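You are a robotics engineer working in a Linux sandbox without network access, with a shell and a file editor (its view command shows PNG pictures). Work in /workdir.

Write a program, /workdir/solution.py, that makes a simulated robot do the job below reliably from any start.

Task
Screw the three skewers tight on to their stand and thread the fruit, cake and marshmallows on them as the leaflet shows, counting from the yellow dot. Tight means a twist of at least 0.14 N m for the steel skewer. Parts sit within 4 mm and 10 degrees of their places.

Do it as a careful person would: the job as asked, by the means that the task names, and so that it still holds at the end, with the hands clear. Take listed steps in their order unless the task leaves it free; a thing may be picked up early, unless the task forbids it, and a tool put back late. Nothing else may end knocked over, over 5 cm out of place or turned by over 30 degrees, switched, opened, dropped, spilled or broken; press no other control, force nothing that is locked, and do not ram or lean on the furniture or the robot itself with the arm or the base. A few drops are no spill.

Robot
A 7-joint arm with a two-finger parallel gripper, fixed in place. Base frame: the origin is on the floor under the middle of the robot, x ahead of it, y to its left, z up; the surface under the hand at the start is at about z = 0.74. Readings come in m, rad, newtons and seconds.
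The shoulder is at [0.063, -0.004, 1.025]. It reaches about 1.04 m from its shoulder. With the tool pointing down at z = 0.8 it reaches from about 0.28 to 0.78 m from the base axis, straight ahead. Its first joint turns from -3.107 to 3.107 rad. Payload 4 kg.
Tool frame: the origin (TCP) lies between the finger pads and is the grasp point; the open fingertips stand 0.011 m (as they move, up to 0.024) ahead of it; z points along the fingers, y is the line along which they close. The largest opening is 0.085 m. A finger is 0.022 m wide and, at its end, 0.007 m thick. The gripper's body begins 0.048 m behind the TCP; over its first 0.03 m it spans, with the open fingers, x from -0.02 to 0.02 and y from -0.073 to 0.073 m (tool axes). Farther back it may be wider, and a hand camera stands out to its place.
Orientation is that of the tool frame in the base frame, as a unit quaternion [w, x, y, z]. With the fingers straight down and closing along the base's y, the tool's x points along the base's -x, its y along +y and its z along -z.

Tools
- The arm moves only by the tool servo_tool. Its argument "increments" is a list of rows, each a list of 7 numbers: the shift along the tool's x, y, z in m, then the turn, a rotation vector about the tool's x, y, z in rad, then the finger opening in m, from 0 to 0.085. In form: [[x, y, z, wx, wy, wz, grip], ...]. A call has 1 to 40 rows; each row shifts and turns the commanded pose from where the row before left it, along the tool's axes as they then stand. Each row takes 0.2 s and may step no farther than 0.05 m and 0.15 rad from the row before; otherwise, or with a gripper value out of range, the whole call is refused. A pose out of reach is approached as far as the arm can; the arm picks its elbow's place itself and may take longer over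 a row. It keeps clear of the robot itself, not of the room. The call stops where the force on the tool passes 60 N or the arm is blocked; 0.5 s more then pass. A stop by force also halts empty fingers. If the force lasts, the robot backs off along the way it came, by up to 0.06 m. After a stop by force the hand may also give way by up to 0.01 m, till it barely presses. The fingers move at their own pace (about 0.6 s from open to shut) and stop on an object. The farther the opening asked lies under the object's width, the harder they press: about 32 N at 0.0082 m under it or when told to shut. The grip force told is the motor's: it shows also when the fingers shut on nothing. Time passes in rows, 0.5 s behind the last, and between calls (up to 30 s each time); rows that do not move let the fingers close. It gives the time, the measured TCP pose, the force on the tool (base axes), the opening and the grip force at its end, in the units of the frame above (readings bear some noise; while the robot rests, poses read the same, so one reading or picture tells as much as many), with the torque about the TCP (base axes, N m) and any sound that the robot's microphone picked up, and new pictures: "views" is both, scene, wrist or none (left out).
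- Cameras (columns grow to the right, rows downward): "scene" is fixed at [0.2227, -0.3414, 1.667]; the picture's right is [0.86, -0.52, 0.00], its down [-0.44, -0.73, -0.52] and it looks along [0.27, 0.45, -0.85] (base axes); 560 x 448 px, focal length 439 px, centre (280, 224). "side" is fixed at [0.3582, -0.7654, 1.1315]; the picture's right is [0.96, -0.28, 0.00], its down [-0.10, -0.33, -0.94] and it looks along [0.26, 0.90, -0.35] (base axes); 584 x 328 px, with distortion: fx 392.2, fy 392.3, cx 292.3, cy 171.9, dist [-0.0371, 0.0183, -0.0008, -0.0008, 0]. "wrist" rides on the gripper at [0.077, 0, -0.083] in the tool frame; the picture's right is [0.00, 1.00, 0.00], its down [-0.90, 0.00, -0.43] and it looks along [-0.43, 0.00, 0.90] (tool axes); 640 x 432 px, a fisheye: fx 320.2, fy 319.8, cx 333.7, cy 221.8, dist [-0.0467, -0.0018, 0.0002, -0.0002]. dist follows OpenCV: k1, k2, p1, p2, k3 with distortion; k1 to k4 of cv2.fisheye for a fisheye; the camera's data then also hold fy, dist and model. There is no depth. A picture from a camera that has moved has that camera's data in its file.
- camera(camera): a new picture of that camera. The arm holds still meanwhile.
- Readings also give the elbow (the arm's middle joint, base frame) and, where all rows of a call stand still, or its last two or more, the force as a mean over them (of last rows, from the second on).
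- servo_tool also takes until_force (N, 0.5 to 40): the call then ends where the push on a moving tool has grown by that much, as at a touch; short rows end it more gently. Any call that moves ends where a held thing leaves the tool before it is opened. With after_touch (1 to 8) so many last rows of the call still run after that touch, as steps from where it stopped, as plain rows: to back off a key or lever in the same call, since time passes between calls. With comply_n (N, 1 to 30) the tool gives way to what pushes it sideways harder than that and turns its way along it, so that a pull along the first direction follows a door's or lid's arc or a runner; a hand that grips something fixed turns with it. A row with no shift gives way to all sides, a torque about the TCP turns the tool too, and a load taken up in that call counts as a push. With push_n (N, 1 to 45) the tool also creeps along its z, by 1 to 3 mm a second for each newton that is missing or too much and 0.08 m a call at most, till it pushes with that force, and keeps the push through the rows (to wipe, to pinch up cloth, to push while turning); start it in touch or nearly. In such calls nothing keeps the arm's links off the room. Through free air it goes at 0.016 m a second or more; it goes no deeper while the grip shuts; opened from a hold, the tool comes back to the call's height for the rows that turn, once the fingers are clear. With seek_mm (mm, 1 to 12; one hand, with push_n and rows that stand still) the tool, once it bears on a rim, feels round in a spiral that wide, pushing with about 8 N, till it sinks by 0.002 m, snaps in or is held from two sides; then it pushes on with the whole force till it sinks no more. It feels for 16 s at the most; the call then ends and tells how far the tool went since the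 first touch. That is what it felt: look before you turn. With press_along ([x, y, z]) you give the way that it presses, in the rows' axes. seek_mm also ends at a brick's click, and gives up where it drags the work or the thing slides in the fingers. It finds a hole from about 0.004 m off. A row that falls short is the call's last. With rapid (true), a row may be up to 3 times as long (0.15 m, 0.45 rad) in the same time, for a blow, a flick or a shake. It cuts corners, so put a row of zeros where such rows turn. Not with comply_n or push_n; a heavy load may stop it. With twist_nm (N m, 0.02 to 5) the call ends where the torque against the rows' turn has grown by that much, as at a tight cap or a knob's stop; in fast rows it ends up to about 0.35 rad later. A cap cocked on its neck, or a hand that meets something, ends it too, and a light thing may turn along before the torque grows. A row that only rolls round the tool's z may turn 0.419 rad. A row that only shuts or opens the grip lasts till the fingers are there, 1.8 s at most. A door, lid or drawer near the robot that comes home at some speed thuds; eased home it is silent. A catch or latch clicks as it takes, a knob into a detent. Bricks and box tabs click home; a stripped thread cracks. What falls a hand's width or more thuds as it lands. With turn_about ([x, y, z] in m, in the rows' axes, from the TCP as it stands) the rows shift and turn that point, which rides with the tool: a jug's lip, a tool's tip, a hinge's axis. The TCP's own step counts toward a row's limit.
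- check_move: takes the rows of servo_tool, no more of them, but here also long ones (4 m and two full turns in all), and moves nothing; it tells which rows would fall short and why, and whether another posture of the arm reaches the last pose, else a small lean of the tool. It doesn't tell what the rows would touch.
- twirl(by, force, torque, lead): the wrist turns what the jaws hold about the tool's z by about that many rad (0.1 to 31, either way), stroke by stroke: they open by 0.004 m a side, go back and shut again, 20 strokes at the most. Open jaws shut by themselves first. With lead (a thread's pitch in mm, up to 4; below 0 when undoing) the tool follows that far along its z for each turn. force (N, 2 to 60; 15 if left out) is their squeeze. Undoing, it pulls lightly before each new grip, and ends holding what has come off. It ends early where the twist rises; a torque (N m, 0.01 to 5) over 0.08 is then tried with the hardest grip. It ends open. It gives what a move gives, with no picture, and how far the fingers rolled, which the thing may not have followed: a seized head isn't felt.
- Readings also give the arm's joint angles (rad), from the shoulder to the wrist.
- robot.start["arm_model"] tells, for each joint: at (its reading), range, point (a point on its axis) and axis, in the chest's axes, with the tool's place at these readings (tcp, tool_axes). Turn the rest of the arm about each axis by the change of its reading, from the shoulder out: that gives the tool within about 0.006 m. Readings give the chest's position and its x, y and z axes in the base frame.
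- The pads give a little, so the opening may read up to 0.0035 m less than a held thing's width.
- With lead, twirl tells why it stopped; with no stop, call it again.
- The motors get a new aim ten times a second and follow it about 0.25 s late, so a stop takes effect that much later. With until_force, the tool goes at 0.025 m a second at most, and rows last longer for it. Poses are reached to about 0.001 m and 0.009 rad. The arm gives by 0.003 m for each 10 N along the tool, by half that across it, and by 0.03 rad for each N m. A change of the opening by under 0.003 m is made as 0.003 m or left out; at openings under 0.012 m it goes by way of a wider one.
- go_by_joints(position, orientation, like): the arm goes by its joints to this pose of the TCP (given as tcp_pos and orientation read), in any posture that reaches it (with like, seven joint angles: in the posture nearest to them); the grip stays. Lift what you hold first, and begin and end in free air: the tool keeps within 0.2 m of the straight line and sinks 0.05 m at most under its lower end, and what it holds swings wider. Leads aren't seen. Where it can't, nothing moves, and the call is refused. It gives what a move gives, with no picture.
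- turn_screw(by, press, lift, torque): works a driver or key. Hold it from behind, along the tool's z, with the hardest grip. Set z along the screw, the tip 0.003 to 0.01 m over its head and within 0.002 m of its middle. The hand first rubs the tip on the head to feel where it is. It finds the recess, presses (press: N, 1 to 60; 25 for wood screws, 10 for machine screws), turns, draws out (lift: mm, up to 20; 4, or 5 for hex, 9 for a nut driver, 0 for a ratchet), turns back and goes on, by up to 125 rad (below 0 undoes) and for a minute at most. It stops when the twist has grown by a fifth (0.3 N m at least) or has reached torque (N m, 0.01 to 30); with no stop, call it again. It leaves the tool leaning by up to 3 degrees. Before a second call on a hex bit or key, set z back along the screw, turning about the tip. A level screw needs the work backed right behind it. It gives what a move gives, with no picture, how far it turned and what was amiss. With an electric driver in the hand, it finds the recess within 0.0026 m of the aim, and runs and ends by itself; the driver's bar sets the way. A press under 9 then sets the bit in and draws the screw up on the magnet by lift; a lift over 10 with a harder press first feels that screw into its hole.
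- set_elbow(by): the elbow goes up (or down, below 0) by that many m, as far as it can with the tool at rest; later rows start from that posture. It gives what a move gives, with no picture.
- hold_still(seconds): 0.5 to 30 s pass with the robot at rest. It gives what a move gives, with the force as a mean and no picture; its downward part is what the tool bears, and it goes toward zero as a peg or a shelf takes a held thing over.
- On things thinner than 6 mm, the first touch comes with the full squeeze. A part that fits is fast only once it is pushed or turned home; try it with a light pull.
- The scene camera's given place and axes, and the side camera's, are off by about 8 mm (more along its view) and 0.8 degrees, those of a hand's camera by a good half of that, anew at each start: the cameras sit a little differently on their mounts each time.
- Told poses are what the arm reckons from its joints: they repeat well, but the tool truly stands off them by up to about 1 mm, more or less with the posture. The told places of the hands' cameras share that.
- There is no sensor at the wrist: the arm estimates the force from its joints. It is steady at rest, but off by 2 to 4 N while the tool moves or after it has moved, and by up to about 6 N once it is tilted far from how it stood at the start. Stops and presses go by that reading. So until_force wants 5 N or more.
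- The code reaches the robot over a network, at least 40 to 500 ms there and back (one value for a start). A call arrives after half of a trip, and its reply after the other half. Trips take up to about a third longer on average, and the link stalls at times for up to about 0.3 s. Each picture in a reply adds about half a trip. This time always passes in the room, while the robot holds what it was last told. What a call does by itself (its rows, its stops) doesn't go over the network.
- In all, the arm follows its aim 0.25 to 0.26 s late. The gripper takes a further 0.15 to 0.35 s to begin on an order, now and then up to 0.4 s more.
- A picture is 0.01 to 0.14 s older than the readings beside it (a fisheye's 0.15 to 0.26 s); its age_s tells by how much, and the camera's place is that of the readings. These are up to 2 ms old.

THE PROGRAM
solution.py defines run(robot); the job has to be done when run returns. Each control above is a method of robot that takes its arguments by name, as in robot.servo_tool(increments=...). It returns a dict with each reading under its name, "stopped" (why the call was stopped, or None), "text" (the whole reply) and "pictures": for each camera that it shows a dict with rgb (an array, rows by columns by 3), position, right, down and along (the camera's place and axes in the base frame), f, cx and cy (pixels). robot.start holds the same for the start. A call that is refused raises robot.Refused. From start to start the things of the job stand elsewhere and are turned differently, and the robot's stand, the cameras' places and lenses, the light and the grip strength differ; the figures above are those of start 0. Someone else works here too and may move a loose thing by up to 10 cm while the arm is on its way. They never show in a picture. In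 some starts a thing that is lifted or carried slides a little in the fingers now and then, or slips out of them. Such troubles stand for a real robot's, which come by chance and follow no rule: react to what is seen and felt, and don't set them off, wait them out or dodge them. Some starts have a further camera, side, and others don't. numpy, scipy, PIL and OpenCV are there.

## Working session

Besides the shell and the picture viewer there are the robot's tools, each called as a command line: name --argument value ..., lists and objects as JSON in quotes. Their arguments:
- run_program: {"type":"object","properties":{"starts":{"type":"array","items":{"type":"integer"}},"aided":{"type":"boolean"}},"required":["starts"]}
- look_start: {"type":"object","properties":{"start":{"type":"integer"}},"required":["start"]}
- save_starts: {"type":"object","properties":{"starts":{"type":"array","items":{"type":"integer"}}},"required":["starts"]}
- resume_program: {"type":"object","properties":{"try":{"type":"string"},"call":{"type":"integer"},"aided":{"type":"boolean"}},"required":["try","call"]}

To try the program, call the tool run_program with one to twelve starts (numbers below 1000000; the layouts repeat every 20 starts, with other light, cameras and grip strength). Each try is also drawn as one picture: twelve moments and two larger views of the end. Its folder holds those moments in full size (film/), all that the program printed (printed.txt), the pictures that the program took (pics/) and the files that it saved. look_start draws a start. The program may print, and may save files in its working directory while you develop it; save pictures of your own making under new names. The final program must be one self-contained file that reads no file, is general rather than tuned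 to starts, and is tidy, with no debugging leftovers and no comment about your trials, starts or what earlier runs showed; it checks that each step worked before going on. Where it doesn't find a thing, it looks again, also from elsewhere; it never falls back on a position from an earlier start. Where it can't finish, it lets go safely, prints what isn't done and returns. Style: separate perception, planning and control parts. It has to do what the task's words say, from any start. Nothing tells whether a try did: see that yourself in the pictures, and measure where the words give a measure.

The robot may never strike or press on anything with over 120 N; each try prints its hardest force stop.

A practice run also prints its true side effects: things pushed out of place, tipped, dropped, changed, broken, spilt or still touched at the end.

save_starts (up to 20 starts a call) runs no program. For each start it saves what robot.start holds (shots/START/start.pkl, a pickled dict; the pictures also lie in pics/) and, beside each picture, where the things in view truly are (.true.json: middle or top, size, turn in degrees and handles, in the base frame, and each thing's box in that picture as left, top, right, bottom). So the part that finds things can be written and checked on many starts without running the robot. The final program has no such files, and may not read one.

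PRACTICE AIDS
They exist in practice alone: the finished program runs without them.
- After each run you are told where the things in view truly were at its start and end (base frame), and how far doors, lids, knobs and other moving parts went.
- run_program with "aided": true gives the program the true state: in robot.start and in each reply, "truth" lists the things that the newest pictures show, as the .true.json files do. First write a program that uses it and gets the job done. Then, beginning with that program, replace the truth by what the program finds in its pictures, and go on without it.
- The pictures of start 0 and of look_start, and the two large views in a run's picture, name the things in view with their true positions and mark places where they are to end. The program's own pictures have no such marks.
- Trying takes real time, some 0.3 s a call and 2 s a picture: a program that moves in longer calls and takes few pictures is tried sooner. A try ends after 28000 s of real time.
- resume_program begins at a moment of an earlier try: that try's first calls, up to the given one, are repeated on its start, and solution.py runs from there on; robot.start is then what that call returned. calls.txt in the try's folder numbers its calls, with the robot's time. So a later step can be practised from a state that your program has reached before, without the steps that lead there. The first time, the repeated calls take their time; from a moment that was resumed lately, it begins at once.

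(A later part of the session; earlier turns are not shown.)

View /workdir/v/a.png

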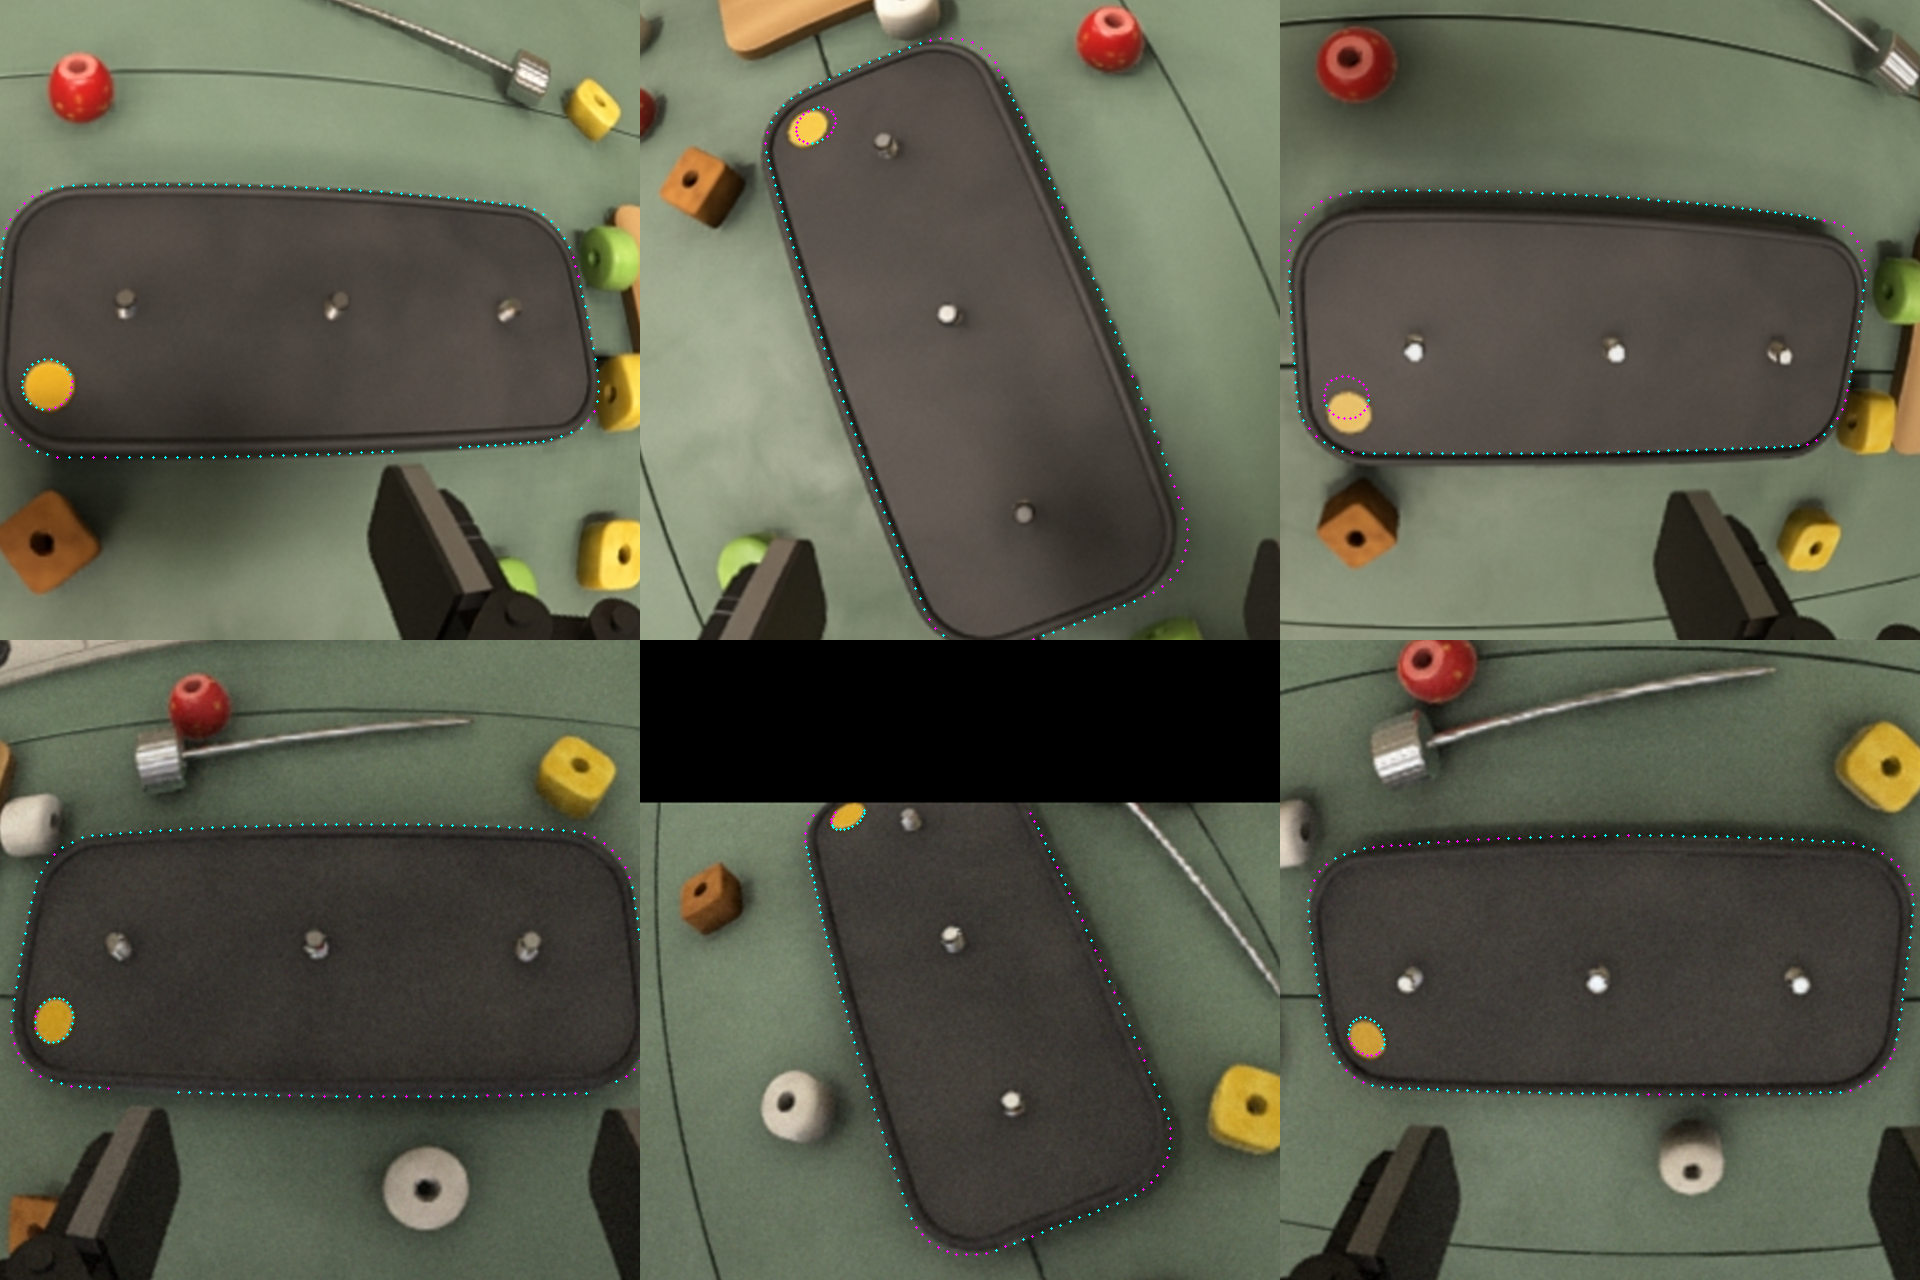

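```bash
cd /workdir; ls; ls src dev; wc -l src/* dev/*.py; cat src/a_geom.py src/b1_view.py
```

```text
__pycache__
dev
pics
runs
shots
solution.py
src
start0
v
dev:
P.py
cal.pkl
cal0.npy
data.py
e1.py
e10.py
e11.py
e2.py
e3.py
e4.py
e5.py
e6.py
e7.py
e8.py
e9.py
leaf.py
lib0.py
lib1.py
mk.sh
mkx.sh
mont.py
t1.py
t2.py
t3.py
t4.py
t5.py
t6.py
t7.py
t8.py
x0.py

src:
a_geom.py
b1_view.py
b2_things.py
c_plan1.py
d_ctrl.py
  119 src/a_geom.py
  192 src/b1_view.py
   97 src/b2_things.py
  206 src/c_plan1.py
   76 src/d_ctrl.py
   21 dev/P.py
   13 dev/data.py
   29 dev/e1.py
   25 dev/e10.py
   14 dev/e11.py
   24 dev/e2.py
    6 dev/e3.py
    9 dev/e4.py
   21 dev/e5.py
   12 dev/e6.py
   28 dev/e7.py
   22 dev/e8.py
   27 dev/e9.py
   36 dev/leaf.py
   71 dev/lib0.py
   45 dev/lib1.py
   19 dev/mont.py
   15 dev/t1.py
   16 dev/t2.py
    7 dev/t3.py
   45 dev/t4.py
   14 dev/t5.py
   29 dev/t6.py
   12 dev/t7.py
   15 dev/t8.py
   15 dev/x0.py
 1280 total
"""Screw three skewers on to their stand and thread fruit, cake and marshmallows on them.

Parts: geometry, perception (hand camera), planning (arm, grasps, routes), control, the job.
Lengths are in m, angles in rad, places in the robot's base frame unless said otherwise.
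"""
import itertools
from dataclasses import dataclass, field, replace

import cv2
import numpy as np
from scipy import ndimage
from scipy.optimize import least_squares
from scipy.spatial.transform import Rotation

# ======================================================================================
# Geometry
# ======================================================================================

UP = np.array([0.0, 0.0, 1.0])


def unit(v):
    v = np.asarray(v, float)
    return v / (np.linalg.norm(v, axis=-1, keepdims=True) + 1e-12)


def wrap(angle, period=2 * np.pi):
    return (angle + period / 2) % period - period / 2


def turn(vector):
    """Rotation matrix (or a stack of them) of a rotation vector."""
    return Rotation.from_rotvec(vector).as_matrix()


def turn_between(a, b):
    """Rotation vector, in the axes of a, that turns frame a into frame b."""
    return Rotation.from_matrix(a.T @ b).as_rotvec()


def about(axis, angle):
    """Rotation matrices about the x, y or z axis (0, 1, 2) for any array of angles."""
    angle = np.asarray(angle, float)
    return turn(angle.reshape(-1, 1) * np.eye(3)[axis]).reshape(angle.shape + (3, 3))


def heading(azimuth):
    return np.array([np.cos(azimuth), np.sin(azimuth), 0.0])


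def frame_along(axis, hint=(1.0, 0.0, 0.0)):
    """A frame whose z is the axis and whose x lies as near the hint as it can."""
    z = unit(axis)
    if abs(z @ unit(hint)) > 0.99:
        hint = np.eye(3)[np.argmin(np.abs(z))]
    y = unit(np.cross(z, hint))
    return np.column_stack([np.cross(y, z), y, z])


@dataclass
class Pose:
    p: np.ndarray
    R: np.ndarray = field(default_factory=lambda: np.eye(3))

    def __matmul__(self, other):
        return Pose(self.p + self.R @ other.p, self.R @ other.R)

    def inverse(self):
        return Pose(-self.R.T @ self.p, self.R.T)

    def apply(self, points):
        return np.asarray(points) @ self.R.T + self.p

    def local(self, points):
        return (np.asarray(points) - self.p) @ self.R

    def shifted(self, by):
        return Pose(self.p + by, self.R)

    def nudged(self, step):
        """Shifted by step[:3] and turned by step[3:], both in the base's axes."""
        return Pose(self.p + step[:3], turn(step[3:6]) @ self.R)

    @property
    def axis(self):
        return self.R[:, 2]


def tool_axes(azimuth, lean):
    """Fingers down, the camera's side toward the azimuth; then the fingers lean that way."""
    return about(2, azimuth) @ about(1, -lean) @ np.diag([1.0, -1.0, -1.0])


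@dataclass
class Solid:
    """A prism along its z with rounded corners and edges; all things are made of these."""
    pose: Pose
    half: tuple
    corner: float = 0.0
    edge: float = 0.0

    def distance(self, points):
        q = np.abs(self.pose.local(points)) - self.half
        side = _corner_distance(q[..., 0], q[..., 1], self.corner)
        return _corner_distance(side, q[..., 2], self.edge)


def _corner_distance(a, b, radius):
    a, b = a + radius, b + radius
    outside = np.hypot(np.maximum(a, 0), np.maximum(b, 0))
    return outside + np.minimum(np.maximum(a, b), 0) - radius


def cylinder(start, end, radius, edge=0.0):
    start, end = np.asarray(start, float), np.asarray(end, float)
    half = (radius, radius, np.linalg.norm(end - start) / 2)
    return Solid(Pose((start + end) / 2, frame_along(end - start)), half, radius, edge)


# ======================================================================================
# Perception: pictures, and fitting known shapes to their edges
# ======================================================================================

# Each material's colour as a line from pale to deep: log(red / green) and log(blue / green),
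# counted from the table's own colour so that the light's and the camera's cast drop out.
PALETTE = {
    "table": ((0.0, 0.0), (-0.03, -0.08)),
    "grey": ((0.12, 0.10), (0.20, 0.06)),
    "board": ((0.31, -0.16), (0.41, -0.32)),
    "cake": ((0.50, -0.40), (0.62, -0.75)),
    "pineapple": ((0.18, -0.50), (0.33, -1.50)),
    "melon": ((-0.03, -0.32), (-0.20, -1.20)),
    "strawberry": ((0.55, 0.05), (1.70, 0.0)),
}


class View:
    """One picture of the hand's fisheye camera, with the place it was taken from."""

    def __init__(self, picture, tool, opening, mount):
        axes = np.column_stack([picture[name] for name in ("right", "down", "along")])
        self.told = Pose(np.array(picture["position"]), Rotation.from_matrix(axes).as_matrix())
        self.tool, self.opening = tool, opening
        self.focal = np.array([picture["f"], picture["fy"]])
        self.centre = np.array([picture["cx"], picture["cy"]])
        self.bend = np.poly1d([*picture["dist"][3::-1], 1.0])
        logs = np.log(cv2.GaussianBlur(picture["rgb"].astype(np.float32), (0, 0), 0.7) + 6)
        self.colours = np.dstack([logs[..., 0] - logs[..., 1], logs[..., 2] - logs[..., 1], logs.max(-1)])
        self.lit = cv2.erode(self.lens_circle(picture["rgb"]), np.ones((9, 9)), borderValue=0)
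        self.settle(mount)

    def settle(self, mount):
        """Corrects the camera's told place by its mount's error, and marks what the hand hides."""
        self.pose, self.open, self.chart = self.told @ mount, self.lit.copy(), None
        shape = hand_balls(self.opening)
        for *place, radius in shape[(shape[:, 2] > -0.07) & (shape[:, 0] >= -0.015)]:
            place = self.tool.apply(place)
            size = self.focal[0] * (radius + 0.003) / np.linalg.norm(place - self.pose.p)
            cv2.circle(self.open, self.project(place).round().astype(int).tolist(), int(size), 0, -1)

    @staticmethod
    def lens_circle(rgb):
        bright = cv2.morphologyEx((rgb.max(-1) > 24).astype(np.uint8), cv2.MORPH_OPEN, np.ones((5, 5)))
        return cv2.fillConvexPoly(np.zeros_like(bright), cv2.convexHull(cv2.findNonZero(bright)), 1)

    def project(self, points):
        q = self.pose.local(points)
        off = np.hypot(q[..., 0], q[..., 1]) + 1e-12
        angle = np.minimum(np.arctan2(off, q[..., 2]), 1.8)
        return q[..., :2] * (angle * self.bend(angle ** 2) / off)[..., None] * self.focal + self.centre

    def rays(self, pixels):
        flat = (np.asarray(pixels, float) - self.centre) / self.focal
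        angle = off = np.linalg.norm(flat, axis=-1, keepdims=True) + 1e-12
        for _ in range(6):
            angle = off / self.bend(angle ** 2)
        return np.concatenate([flat * np.sin(angle) / off, np.cos(angle)], -1) @ self.pose.R.T

    def on_level(self, pixels, z):
        rays = self.rays(pixels)
        return self.pose.p + rays * (z - self.pose.p[2]) / np.minimum(rays[..., 2:], -1e-3)

    def read(self, image, pixels):
        """An image's values at an array of pixel places; zero outside the picture."""
        rows = np.asarray(pixels, np.float32).reshape(-1, pixels.shape[-2], 2)
        values = cv2.remap(image, rows, None, cv2.INTER_LINEAR)
        return values.reshape(pixels.shape[:-1] + image.shape[2:])

    def shows(self, points):
        return self.read(self.open, self.project(np.atleast_2d(points))) > 0

    def sort_colours(self, tint):
        """Counts the colours from the table's and gives each pixel the nearest material."""
        chroma = self.colours[..., :2] - np.float32(tint)
        distances = []
        for pale, deep in np.float32(list(PALETTE.values())):
            span = deep - pale
            share = np.clip((chroma - pale) @ span / (span @ span), 0, 1)
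            distances.append(np.square(chroma - pale - share[..., None] * span) @ np.ones(2, np.float32))
        self.materials = np.argmin(distances, 0).astype(np.uint8)
        table = self.colours[..., 2][(self.materials == 0) & (self.open > 0)]
        light = self.colours[..., 2] - (np.percentile(table, 60) if table.size else np.log(128))
        self.colours = np.dstack([chroma, light]).astype(np.float32)

    def mask(self, material, darkest=-1.0, brightest=9.0):
        light = self.colours[..., 2]
        return ((self.materials == list(PALETTE).index(material))
                & (light > darkest) & (light < brightest)).astype(np.uint8)


def lathe(rings, core=(0.0, 0.0), count=32):
    """Surface points of rings (radius, z) drawn round the corners of a core rectangle."""
    angles = (np.arange(count) + 0.5) * 2 * np.pi / count
    circle = np.column_stack([np.cos(angles), np.sin(angles)])
    return np.vstack([np.column_stack([np.sign(circle) * core + radius * circle, np.full(count, z)])
                      for radius, z in rings])


def outline(view, points, spacing):
    """Evenly spaced points on the outline of a convex body, and the outline's directions there."""
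    frame = frame_along(points.mean(0) - view.pose.p)
    q = (points - view.pose.p) @ frame
    flat = q[:, :2] / np.maximum(q[:, 2:], 1e-3)
    corners = points[cv2.convexHull(np.float32(flat * 1000), returnPoints=False)[:, 0]]
    sides = np.roll(corners, -1, 0) - corners
    pixels = view.project(corners)
    ends = np.concatenate([[0], np.cumsum(np.linalg.norm(np.roll(pixels, -1, 0) - pixels, axis=1))])
    places = np.interp(np.arange(0, ends[-1], max(spacing, ends[-1] / 150)), ends, np.arange(len(ends)))
    index = places.astype(int)
    return corners[index] + (places - index)[:, None] * sides[index], unit(sides[index])


def circle(pose, radius, count=16):
    """Points on a circle about a pose's z, and the circle's directions there."""
    ring = lathe([(1.0, 0.0)], count=count)
    return pose.apply(radius * ring), np.cross(UP, ring) @ pose.R.T


@dataclass
class Edges:
    """Model points matched to a picture's edges."""
    points: np.ndarray
    slopes: np.ndarray      # pixels across the edge for each metre that a point moves
    offsets: np.ndarray     # pixels from each point to the edge that was found
    weights: np.ndarray

    @classmethod
    def match(cls, view, points, directions, reach):
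        pixels = view.project(points)
        jacobian = (view.project(points[:, None] + 1e-5 * np.eye(3)) - pixels[:, None]) / 1e-5
        along = unit(np.einsum("ni,nij->nj", directions, jacobian))
        across = along[:, ::-1] * (1, -1)
        steps = np.arange(-reach - 1.5, reach + 1.6, 0.5)
        lines = pixels[:, None] + steps[:, None] * across[:, None]
        colours = sum(view.read(view.colours, lines + k * along[:, None]) for k in (-1, 0, 1)) / 3
        change = np.linalg.norm((colours[:, 4:] - colours[:, :-4]) * (2.5, 2.5, 1.0), axis=-1)
        steps = steps[2:-2]
        peaks = (change[:, 1:-1] >= change[:, :-2]) & (change[:, 1:-1] > change[:, 2:])
        merit = peaks * np.sqrt(change[:, 1:-1]) * np.exp(-0.5 * (steps[1:-1] / reach) ** 2)
        best, rows = np.argmax(merit, 1) + 1, np.arange(len(points))
        before, top, after = (change[rows, best + k] for k in (-1, 0, 1))
        offsets = steps[best] + np.clip(0.25 * (after - before) / (2 * top - before - after + 1e-9), -0.5, 0.5)
        weights = peaks.any(1) * np.clip((top - 0.08) / 0.25, 0, 1)
        return cls(points, np.einsum("nij,nj->ni", jacobian, across), offsets, weights)

    def pose_rows(self, centre):
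        """How the offsets shrink as the body shifts, and turns about its centre."""
        return np.hstack([self.slopes, np.cross(self.points - centre, self.slopes)])

    def agreement(self):
        return self.weights * np.exp(-0.5 * (self.offsets / 0.8) ** 2)


def robust_step(rows, offsets, weights, scale, stiffness, pull):
    """Least squares that ignores outliers, with springs that pull each unknown toward a value."""
    step = np.zeros(rows.shape[1])
    for _ in range(4):
        trust = weights / (1 + ((offsets - rows @ step) / scale) ** 2)
        step = np.linalg.solve(rows.T @ (rows * trust[:, None]) + np.diag(stiffness),
                               rows.T @ (trust * offsets) + stiffness * pull)
    return step


def match_edges(model, pose, views, reach, unhidden=False):
    """The edges of a model at a pose, for each view that shows some of them."""
    found = []
    for view in views:
        points, directions = (np.vstack(part) for part in zip(*model.contours(view, pose)))
        seen = unhidden | view.shows(points)
        if seen.sum() > 4:
            found.append((view, Edges.match(view, points[seen], directions[seen], reach)))
    return found


def fit_pose(model, pose, views, freedom, reaches=(4, 3, 2, 2), unhidden=False):
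    """Moves a model on to the pictures' edges; gives its pose and the share of edges that agree.

    The freedom tells how far it may be expected to shift (x, y, z) and turn (x, y, z).
    """
    first, stiffness = pose, 1 / np.square(freedom)
    for reach in reaches:
        edges = [e for _, e in match_edges(model, pose, views, reach, unhidden)]
        if not edges:
            return pose, 0.0
        back = np.concatenate([first.p - pose.p, pose.R @ turn_between(pose.R, first.R)])
        pose = pose.nudged(robust_step(
            np.vstack([e.pose_rows(pose.p) for e in edges]), np.concatenate([e.offsets for e in edges]),
            np.concatenate([e.weights for e in edges]), reach / 3, stiffness, back))
    return pose, np.concatenate([e.agreement() for e in edges]).mean()
```

```bash
cd /workdir; cat src/b2_things.py src/c_plan1.py src/d_ctrl.py
```

```text
class Chart:
    """The table seen from straight above: for each material, the share of views that show it."""

    CELL, CORNER, SHAPE = 0.002, np.array([0.28, -0.9]), (380, 900)

    def __init__(self, views, level):
        cells = np.indices(self.SHAPE).transpose(1, 2, 0)
        points = np.dstack([self.place(cells), np.full(self.SHAPE, level)]).astype(np.float32)
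        self.votes = np.zeros((len(PALETTE), *self.SHAPE), np.float32)
        self.light = np.zeros(self.SHAPE, np.float32)
        for view in views:
            pixels = view.project(points).astype(np.float32)
            height = view.pose.p[2] - level
            steep = height / np.linalg.norm(points - view.pose.p, axis=-1)
            weight = view.read(view.open, pixels) * (steep > 0.55) * steep ** 10 / height ** 2
            materials = cv2.remap(view.materials, pixels, None, cv2.INTER_NEAREST)
            self.votes += weight * (materials == np.arange(len(PALETTE))[:, None, None])
            self.light += weight * view.read(view.colours[..., 2], pixels)
        total = self.votes.sum(0)
        self.seen = total > 0
        self.votes /= total + 1e-9
        self.light /= total + 1e-9

    def place(self, cells):
        return self.CORNER + self.CELL * np.asarray(cells)

    def read(self, image, points):
        cells = (np.asarray(points)[..., :2] - self.CORNER) / self.CELL
        return ndimage.map_coordinates(image, np.moveaxis(cells, -1, 0), order=1, output=np.float32)

    def share(self, material):
        return self.votes[list(PALETTE).index(material)]

    def patches(self, mask, thinnest):
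        """The places (n, 2) of each connected patch of a mask, once its thin parts are gone."""
        size = int(thinnest / self.CELL) | 1
        disc = cv2.getStructuringElement(cv2.MORPH_ELLIPSE, (size, size))
        labels, count = ndimage.label(cv2.morphologyEx(mask.astype(np.uint8), cv2.MORPH_OPEN, disc))
        return [self.place(np.argwhere(labels == k + 1)) for k in range(count)]


def rectangle(places):
    """Middle, half sizes and turn of the least rectangle round some places; its y is the long way."""
    middle, sides, angle = cv2.minAreaRect(np.float32(places * 1000))
    angle = np.radians(angle) + (np.pi / 2 if sides[0] > sides[1] else 0.0)
    return np.array(middle) / 1000, np.sort(sides) / 2000, angle


class Stand:
    """The tray with three studs. Its frame lies on the table; the yellow dot is at its +y end."""

    HALF, CORNER, TOP, RIM = (0.055, 0.131), 0.026, 0.016, 0.018
    DOT, DOT_RADIUS = np.array([-0.030, 0.110, 0.016]), 0.0095
    STUDS = np.array([(0.0, y, 0.016) for y in (0.083, 0.0, -0.083)])
    STUD_HEIGHT = 0.011

    def __init__(self, pose):
        self.pose = pose
        self.points = lathe([(self.CORNER, 0.0), (self.CORNER, self.RIM)], np.subtract(self.HALF, self.CORNER))

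    def contours(self, view, pose):
        return [outline(view, pose.apply(self.points), 5),
                circle(pose @ Pose(self.DOT), self.DOT_RADIUS, 24)]

    @classmethod
    def find(cls, chart, table):
        dots = [patch.mean(0) for patch in chart.patches(chart.share("pineapple") > 0.4, 0.008)]
        dark = (chart.share("grey") > 0.5) & (chart.light < -0.25)
        for patch in chart.patches(ndimage.binary_fill_holes(dark), 0.05):
            middle, half, angle = rectangle(patch)
            if np.abs(half - cls.HALF).max() < 0.015:
                for yaw in (angle, angle + np.pi):
                    pose = Pose(np.array([*middle, table]), about(2, yaw))
                    if any(np.linalg.norm(dot - pose.apply(cls.DOT)[:2]) < 0.016 for dot in dots):
                        return cls(pose)
        return None


def calibrate(stand, views):
    """Finds the camera's true place on the hand, and the stand's pose, from views of the stand."""
    first, error = stand.pose, np.zeros(6)
    stiffness = 1 / np.square([1, 1, 0.002, 1e-5, 1e-5, 1] + [0.003] * 3 + [0.005] * 3)
    for reach in (14, 12, 10, 8, 6, 4, 3, 2, 2):
        found = match_edges(stand, stand.pose, views, reach)
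        rows = [np.hstack([edges.pose_rows(stand.pose.p),
                           -edges.pose_rows(view.pose.p) @ np.kron(np.eye(2), view.pose.R)])
                for view, edges in found]
        step = robust_step(np.vstack(rows), np.concatenate([e.offsets for _, e in found]),
                           np.concatenate([e.weights for _, e in found]), reach / 2.5, stiffness,
                           np.concatenate([first.p - stand.pose.p, np.zeros(3), -error]))
        stand.pose, error = stand.pose.nudged(step[:6]), error + step[6:]
        mount = Pose(error[:3], turn(error[3:]))
        for view in views:
            view.settle(mount)
    return mount, np.concatenate([e.agreement() for _, e in found]).mean()


# ======================================================================================
# Planning
# ======================================================================================

class Kinematics:
    """The arm as a chain of turning joints, with its inverse in closed form."""

    SWIVELS = np.array([0.0, 0.35, -0.35, 0.7, -0.7])

    def __init__(self, start):
        model, chest = start["arm_model"], np.array(start["chest axes"])
        self.readings = np.array(model["at"])
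        self.limits = np.array(model["range"])
        self.points = start["chest position"] + np.array([*model["point"], model["tcp"]]) @ chest
        self.axes = unit(np.array(model["axis"]) @ chest)
        self.tool = (np.array(model["tool_axes"]) @ chest).T
        (upright,), (self.upright_tool,) = self.forward(np.zeros((1, 7)))
        self.shoulder = np.array([*upright[0, :2], upright[1, 2]])
        self.upper, self.fore, self.hand = np.diff(upright[[1, 3, 5, 7], 2])

    def forward(self, q):
        """Places of the seven joints and the TCP, and the tool's axes, for rows of angles."""
        R = np.eye(3)
        places = [np.tile(self.points[0], (len(q), 1))]
        for j in range(7):
            R = R @ turn((q[:, [j]] - self.readings[j]) * self.axes[j])
            places.append(places[-1] + R @ (self.points[j + 1] - self.points[j]))
        return np.stack(places, 1), R @ self.tool

    def pose(self, q):
        places, R = self.forward(q[None])
        return Pose(places[0, -1], R[0])

    def postures(self, p, R):
        """Elbow-up joint angles (..., 10, 7) for tool poses, and their room to the joints' ends."""
        p, R = p[..., None, :], R[..., None, :, :]
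        d = p - self.hand * R[..., 2] - self.shoulder
        cos4 = ((d * d).sum(-1) - self.upper ** 2 - self.fore ** 2) / (2 * self.upper * self.fore)
        q4, q3 = np.broadcast_arrays(np.arccos(np.clip(cos4, -1, 1)), self.SWIVELS)
        out, up = self.fore * np.sin(q4), self.upper + self.fore * np.cos(q4)
        ahead, aside = out * np.cos(q3), -out * np.sin(q3)
        q2 = np.arccos(np.clip(d[..., 2] / np.hypot(ahead, up), -1, 1)) - np.arctan2(ahead, up)
        q1 = wrap(np.arctan2(d[..., 1], d[..., 0])
                  - np.arctan2(aside, ahead * np.cos(q2) + up * np.sin(q2)))
        forearm = about(2, q1) @ about(1, q2) @ about(2, -q3) @ about(1, q4)
        W = np.swapaxes(forearm, -1, -2) @ R @ self.upright_tool.T
        q5 = -np.arctan2(W[..., 1, 2], W[..., 0, 2])
        q6 = np.arccos(np.clip(W[..., 2, 2], -1, 1))
        q7 = -np.arctan2(W[..., 2, 1], -W[..., 2, 0])
        arm = [q1, q2, q3, q4]
        q = np.concatenate([np.stack(arm + [q5, q6, q7], -1),
                            np.stack(arm + [wrap(q5 + np.pi), -q6, wrap(q7 + np.pi)], -1)], -2)
        return q, np.minimum(q - self.limits[:, 0], self.limits[:, 1] - q).min(-1)

    def strain(self, q):
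        """How awkward postures are: near a joint's end, stretched, or with the elbow swung out."""
        room = np.minimum(q - self.limits[:, 0], self.limits[:, 1] - q)
        wanted = np.array([0.3, 0.3, 0.3, 0.25, 0.7, 0.3, 0.7])
        tight = 12 * np.maximum(1 - room / wanted, 0) ** 2
        stretched = 4 * np.maximum(0.7 - q[..., 3], 0)
        cost = (tight.sum(-1) + stretched + 1.5 * np.abs(q[..., 2])
                + 0.15 * (q[..., 4] ** 2 + q[..., 6] ** 2) + 2 * np.maximum(np.abs(q[..., 0]) - 1.4, 0))
        return np.where((room.min(-1) > 0.04) & (q[..., 3] > 0.22), cost, np.inf)

    def ease(self, p, R, lift=0.0):
        """Least strain of tool poses that also have to rise by lift, and the raised posture."""
        low, high = self.postures(p, R)[0], self.postures(p + lift * UP, R)[0]
        cost = np.maximum(self.strain(low), self.strain(high))
        best = np.argmin(cost, -1)[..., None]
        return (np.take_along_axis(cost, best, -1)[..., 0],
                np.take_along_axis(high, best[..., None], -2)[..., 0, :])


def fingertip(opening):
    """How far the fingertips stand ahead of the TCP."""
    return np.sqrt(0.057 ** 2 - (opening / 2 - 0.006) ** 2) - 0.033


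def balls(radius, xs, ys, zs):
    return np.array([(*c, radius) for c in itertools.product(xs, ys, zs)])


def chain(radius, start, end, count):
    return np.column_stack([np.linspace(start, end, count), np.full(count, radius)])


def pad_balls(opening):
    """Balls (x, y, z, radius; tool frame) that fill the two fingers."""
    y, z = opening / 2, fingertip(opening)
    side = np.vstack([
        balls(0.0005, (-0.0105, 0, 0.0105), (y + 0.0005, y + 0.0065), (z - 0.0005,)),
        balls(0.0035, (-0.0075, 0, 0.0075), (y + 0.0035,), z - np.linspace(0.0035, 0.034, 6)),
        balls(0.004, (-0.007, 0, 0.007), (y + 0.010,), z - np.linspace(0.010, 0.032, 4))])
    return np.vstack([side, side * (1, -1, 1, 1)])


def body_balls(opening):
    """Balls that fill the rest of the hand: linkage, body, cable box, cameras and wrist."""
    y, z = opening / 2, fingertip(opening)
    crank = (0.060 + 0.07 * opening, -0.066 - 0.25 * opening)
    side = np.vstack(
        [chain(0.007, (x, y + 0.007, z - 0.044), (x, 0.015, -0.068), 4) for x in (-0.0125, 0, 0.0125)]
        + [chain(0.008, (x, y + 0.024, z - 0.048), (x, *crank), 5) for x in (-0.007, 0.007)]
        + [balls(0.013, (0,), (0.04,), (-0.078,))])
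    ring = [(0.028 * np.cos(a), 0.028 * np.sin(a), -0.099, 0.011) for a in np.arange(10) * np.pi / 5]
    return np.vstack([
        side, side * (1, -1, 1, 1), ring,
        balls(0.008, (-0.012, 0, 0.012), (-0.012, 0, 0.012), (-0.056,)),
        balls(0.020, (0,), (-0.015, 0.015), (-0.075,)),
        balls(0.010, (-0.045,), (-0.010, 0.010), (-0.086, -0.099, -0.112)),
        balls(0.011, (0,), (-0.009, 0.009), (0,))[[0, 1] * 4]
        + np.repeat([(0.074, 0, -0.098, 0), (0.088, 0, -0.091, 0),
                     (0.079, 0, -0.108, 0), (0.093, 0, -0.101, 0)], 2, 0),
        chain(0.008, (0.040, 0, -0.122), (0.068, 0, -0.108), 4),
        balls(0.015, (0.050, 0.072), (-0.035, -0.012, 0.012, 0.035), (-0.150,)),
        chain(0.041, (0, 0, -0.130), (0, 0, -0.190), 4),
        chain(0.050, (0, 0, -0.220), (0, 0, -0.280), 3),
        [(0, 0, -0.310, 0.065)]])


def hand_balls(opening):
    return np.vstack([pad_balls(opening), body_balls(opening)])


def gap(centres, radii, solids, enough=0.1):
    """Least distance from each set of balls (..., n, 3) to the solids, capped at enough."""
    flat = centres.reshape(-1, 3)
    radii = np.broadcast_to(radii, centres.shape[:-1]).ravel()
    least = np.full(len(flat), enough)
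    for solid in solids:
        reach = np.abs(solid.pose.R) @ solid.half + enough
        near = np.flatnonzero(flat[:, 2] - radii < solid.pose.p[2] + reach[2])
        near = near[(np.abs(flat[near, :2] - solid.pose.p[:2]) < reach[:2] + radii[near, None]).all(1)]
        least[near] = np.minimum(least[near], solid.distance(flat[near]) - radii[near])
    return least.reshape(centres.shape[:-1]).min(-1)


def tool_gap(p, R, shape, solids, enough=0.1):
    """The gap of balls given in the tool frame, at one tool pose or a stack of them."""
    centres = p[..., None, :] + shape[:, :3] @ np.swapaxes(R, -1, -2)
    return gap(centres, shape[:, 3], solids, enough)


class Router:
    """Finds ways in joint space that keep arm, hand and load clear of the solids."""

    MARGIN = 0.03

    def __init__(self, kinematics):
        self.kinematics = kinematics
        self.random = np.random.default_rng(0)

    def gaps(self, q, shape, solids):
        places, R = self.kinematics.forward(q)
        links = np.concatenate([np.linspace(places[:, a], places[:, b], 6, axis=1)
                                for a, b in ((1, 3), (3, 5))], 1)
        hand = tool_gap(places[:, -1], R, shape, solids, 2 * self.MARGIN)
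        column = np.linalg.norm(places[:, -1, :2] - self.kinematics.shoulder[:2], axis=1) - 0.22
        return np.minimum(np.minimum(hand, column), gap(links, 0.06, solids, 2 * self.MARGIN))

    def sweep(self, a, b):
        """Postures from a to b, so close that the hand moves about a centimetre between them."""
        coarse, _ = self.kinematics.forward(np.linspace(a, b, 6))
        travel = np.linalg.norm(np.diff(coarse[:, -1], axis=0), axis=1).sum()
        return np.linspace(a, b, 3 + int((travel + 0.1 * np.abs(b - a)[4:].max()) / 0.012))

    def detours(self, start, goal):
        """Lists of postures to pass on the way, the plainest first."""
        yield []
        raise_arm = np.array([0, -1.0, 0, 0, 0, 0, 0])
        for by in (0.12, 0.25, 0.4, 0.6, 0.8):
            yield [(start + goal) / 2 + by * raise_arm]
            yield [start + by * raise_arm, goal + by * raise_arm]
            for share in (0.25, 0.75):
                yield [start + share * (goal - start) + by * raise_arm]
        for _ in range(120):
            yield [end + self.random.uniform(0.1, 0.7) * raise_arm + self.random.normal(0, 0.25, 7)
                   for end in (start, goal)]

    def route(self, start, goal, shape, solids):
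        """Postures to go through, in legs that the arm takes straight; None if there is no way."""
        first, last = self.gaps(np.array([start, goal]), shape, solids)
        origin, target = self.kinematics.pose(start).p, self.kinematics.pose(goal).p
        low, high = self.kinematics.limits.T
        for passes in self.detours(start, goal):
            stops = [start, *(np.clip(q, low + 0.1, high - 0.1) for q in passes), goal]
            sweeps = [self.sweep(a, b) for a, b in zip(stops, stops[1:])]
            q = np.vstack(sweeps)
            tcp = self.kinematics.forward(q)[0][:, -1]
            needed = np.minimum(first - 0.003 + 0.15 * np.linalg.norm(tcp - origin, axis=1),
                                last - 0.003 + 0.15 * np.linalg.norm(tcp - target, axis=1))
            if np.all(self.gaps(q, shape, solids) >= np.minimum(needed, self.MARGIN)):
                return [q for sweep in sweeps for q in self.legs(sweep)]
        return None

    def legs(self, sweep):
        """Splits a sweep until the TCP neither strays nor sinks much within a leg."""
        tcp = self.kinematics.forward(sweep)[0][:, -1]
        strays = np.linalg.norm(tcp - np.linspace(tcp[0], tcp[-1], len(tcp)), axis=1).max()
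        sinks = min(tcp[0, 2], tcp[-1, 2]) - tcp[:, 2].min()
        if strays < 0.12 and sinks < 0.025:
            return [sweep[-1]]
        middle = len(sweep) // 2
        return self.legs(sweep[:middle + 1]) + self.legs(sweep[middle:])


# ======================================================================================
# Control
# ======================================================================================

class Setback(Exception):
    """A step did not work out; the job looks again and decides what to do next."""


class Arm:
    """Moves the hand and keeps its newest readings."""

    FELL_SHORT = "out of reach"

    def __init__(self, robot):
        self.robot = robot
        self.kinematics = Kinematics(robot.start)
        self.router = Router(self.kinematics)
        self.opening = min(robot.start["grip_width"], 0.085)
        self.note(robot.start)

    def note(self, reply):
        w, x, y, z = reply["orientation"]
        self.pose = Pose(np.array(reply["tcp_pos"]), Rotation.from_quat([x, y, z, w]).as_matrix())
        self.joints = np.array(reply["joint angles"])
        self.width, self.squeeze = reply["grip_width"], reply["gripper_force"]
        self.reply = reply
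        return reply

    def servo(self, rows, **options):
        rows = [[float(v) for v in row] for row in rows]
        return self.note(self.robot.servo_tool(increments=rows, views="none", **options))

    def rows_to(self, goal, step):
        shift, spin = goal.p - self.pose.p, turn_between(self.pose.R, goal.R)
        count = int(max(np.linalg.norm(shift) / step, np.linalg.norm(spin) / 0.1)) + 1
        return [[*(self.pose.R @ turn(spin * k / count)).T @ shift / count, *spin / count, self.opening]
                for k in range(count)]

    def slide(self, goal, step=0.02, **options):
        """Goes straight to a pose; gives why it stopped early, if it did."""
        rows = self.rows_to(goal, step)
        while rows:
            reply = self.servo(rows[:40], **options)
            rows = rows[40:]
            if reply["stopped"]:
                return reply["stopped"]
            if self.FELL_SHORT in reply["text"]:
                return self.FELL_SHORT
        return None

    def wait(self, seconds):
        return self.note(self.robot.hold_still(seconds=seconds))

    def set_opening(self, opening):
        self.opening = float(np.clip(opening, 0.0, 0.085))
        return self.servo([[0, 0, 0, 0, 0, 0, self.opening]])

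    def travel(self, goal, posture, solids, load=np.zeros((0, 4))):
        """Goes by the joints to a pose, round the solids; gives why it stopped early, if it did."""
        shape = np.vstack([hand_balls(self.width), load])
        stops = self.router.route(self.joints, posture, shape, solids)
        if stops is None:
            raise Setback("no clear way for the arm")
        for number, q in enumerate(stops, 1):
            pose = goal if number == len(stops) else self.kinematics.pose(q)
            x, y, z, w = Rotation.from_matrix(pose.R).as_quat().tolist()
            try:
                reply = self.note(self.robot.go_by_joints(
                    position=pose.p.tolist(), orientation=[w, x, y, z], like=q.tolist()))
            except self.robot.Refused as refusal:
                raise Setback(f"the arm refused a move ({refusal})") from None
            if reply["stopped"]:
                return reply["stopped"]
        return None
```

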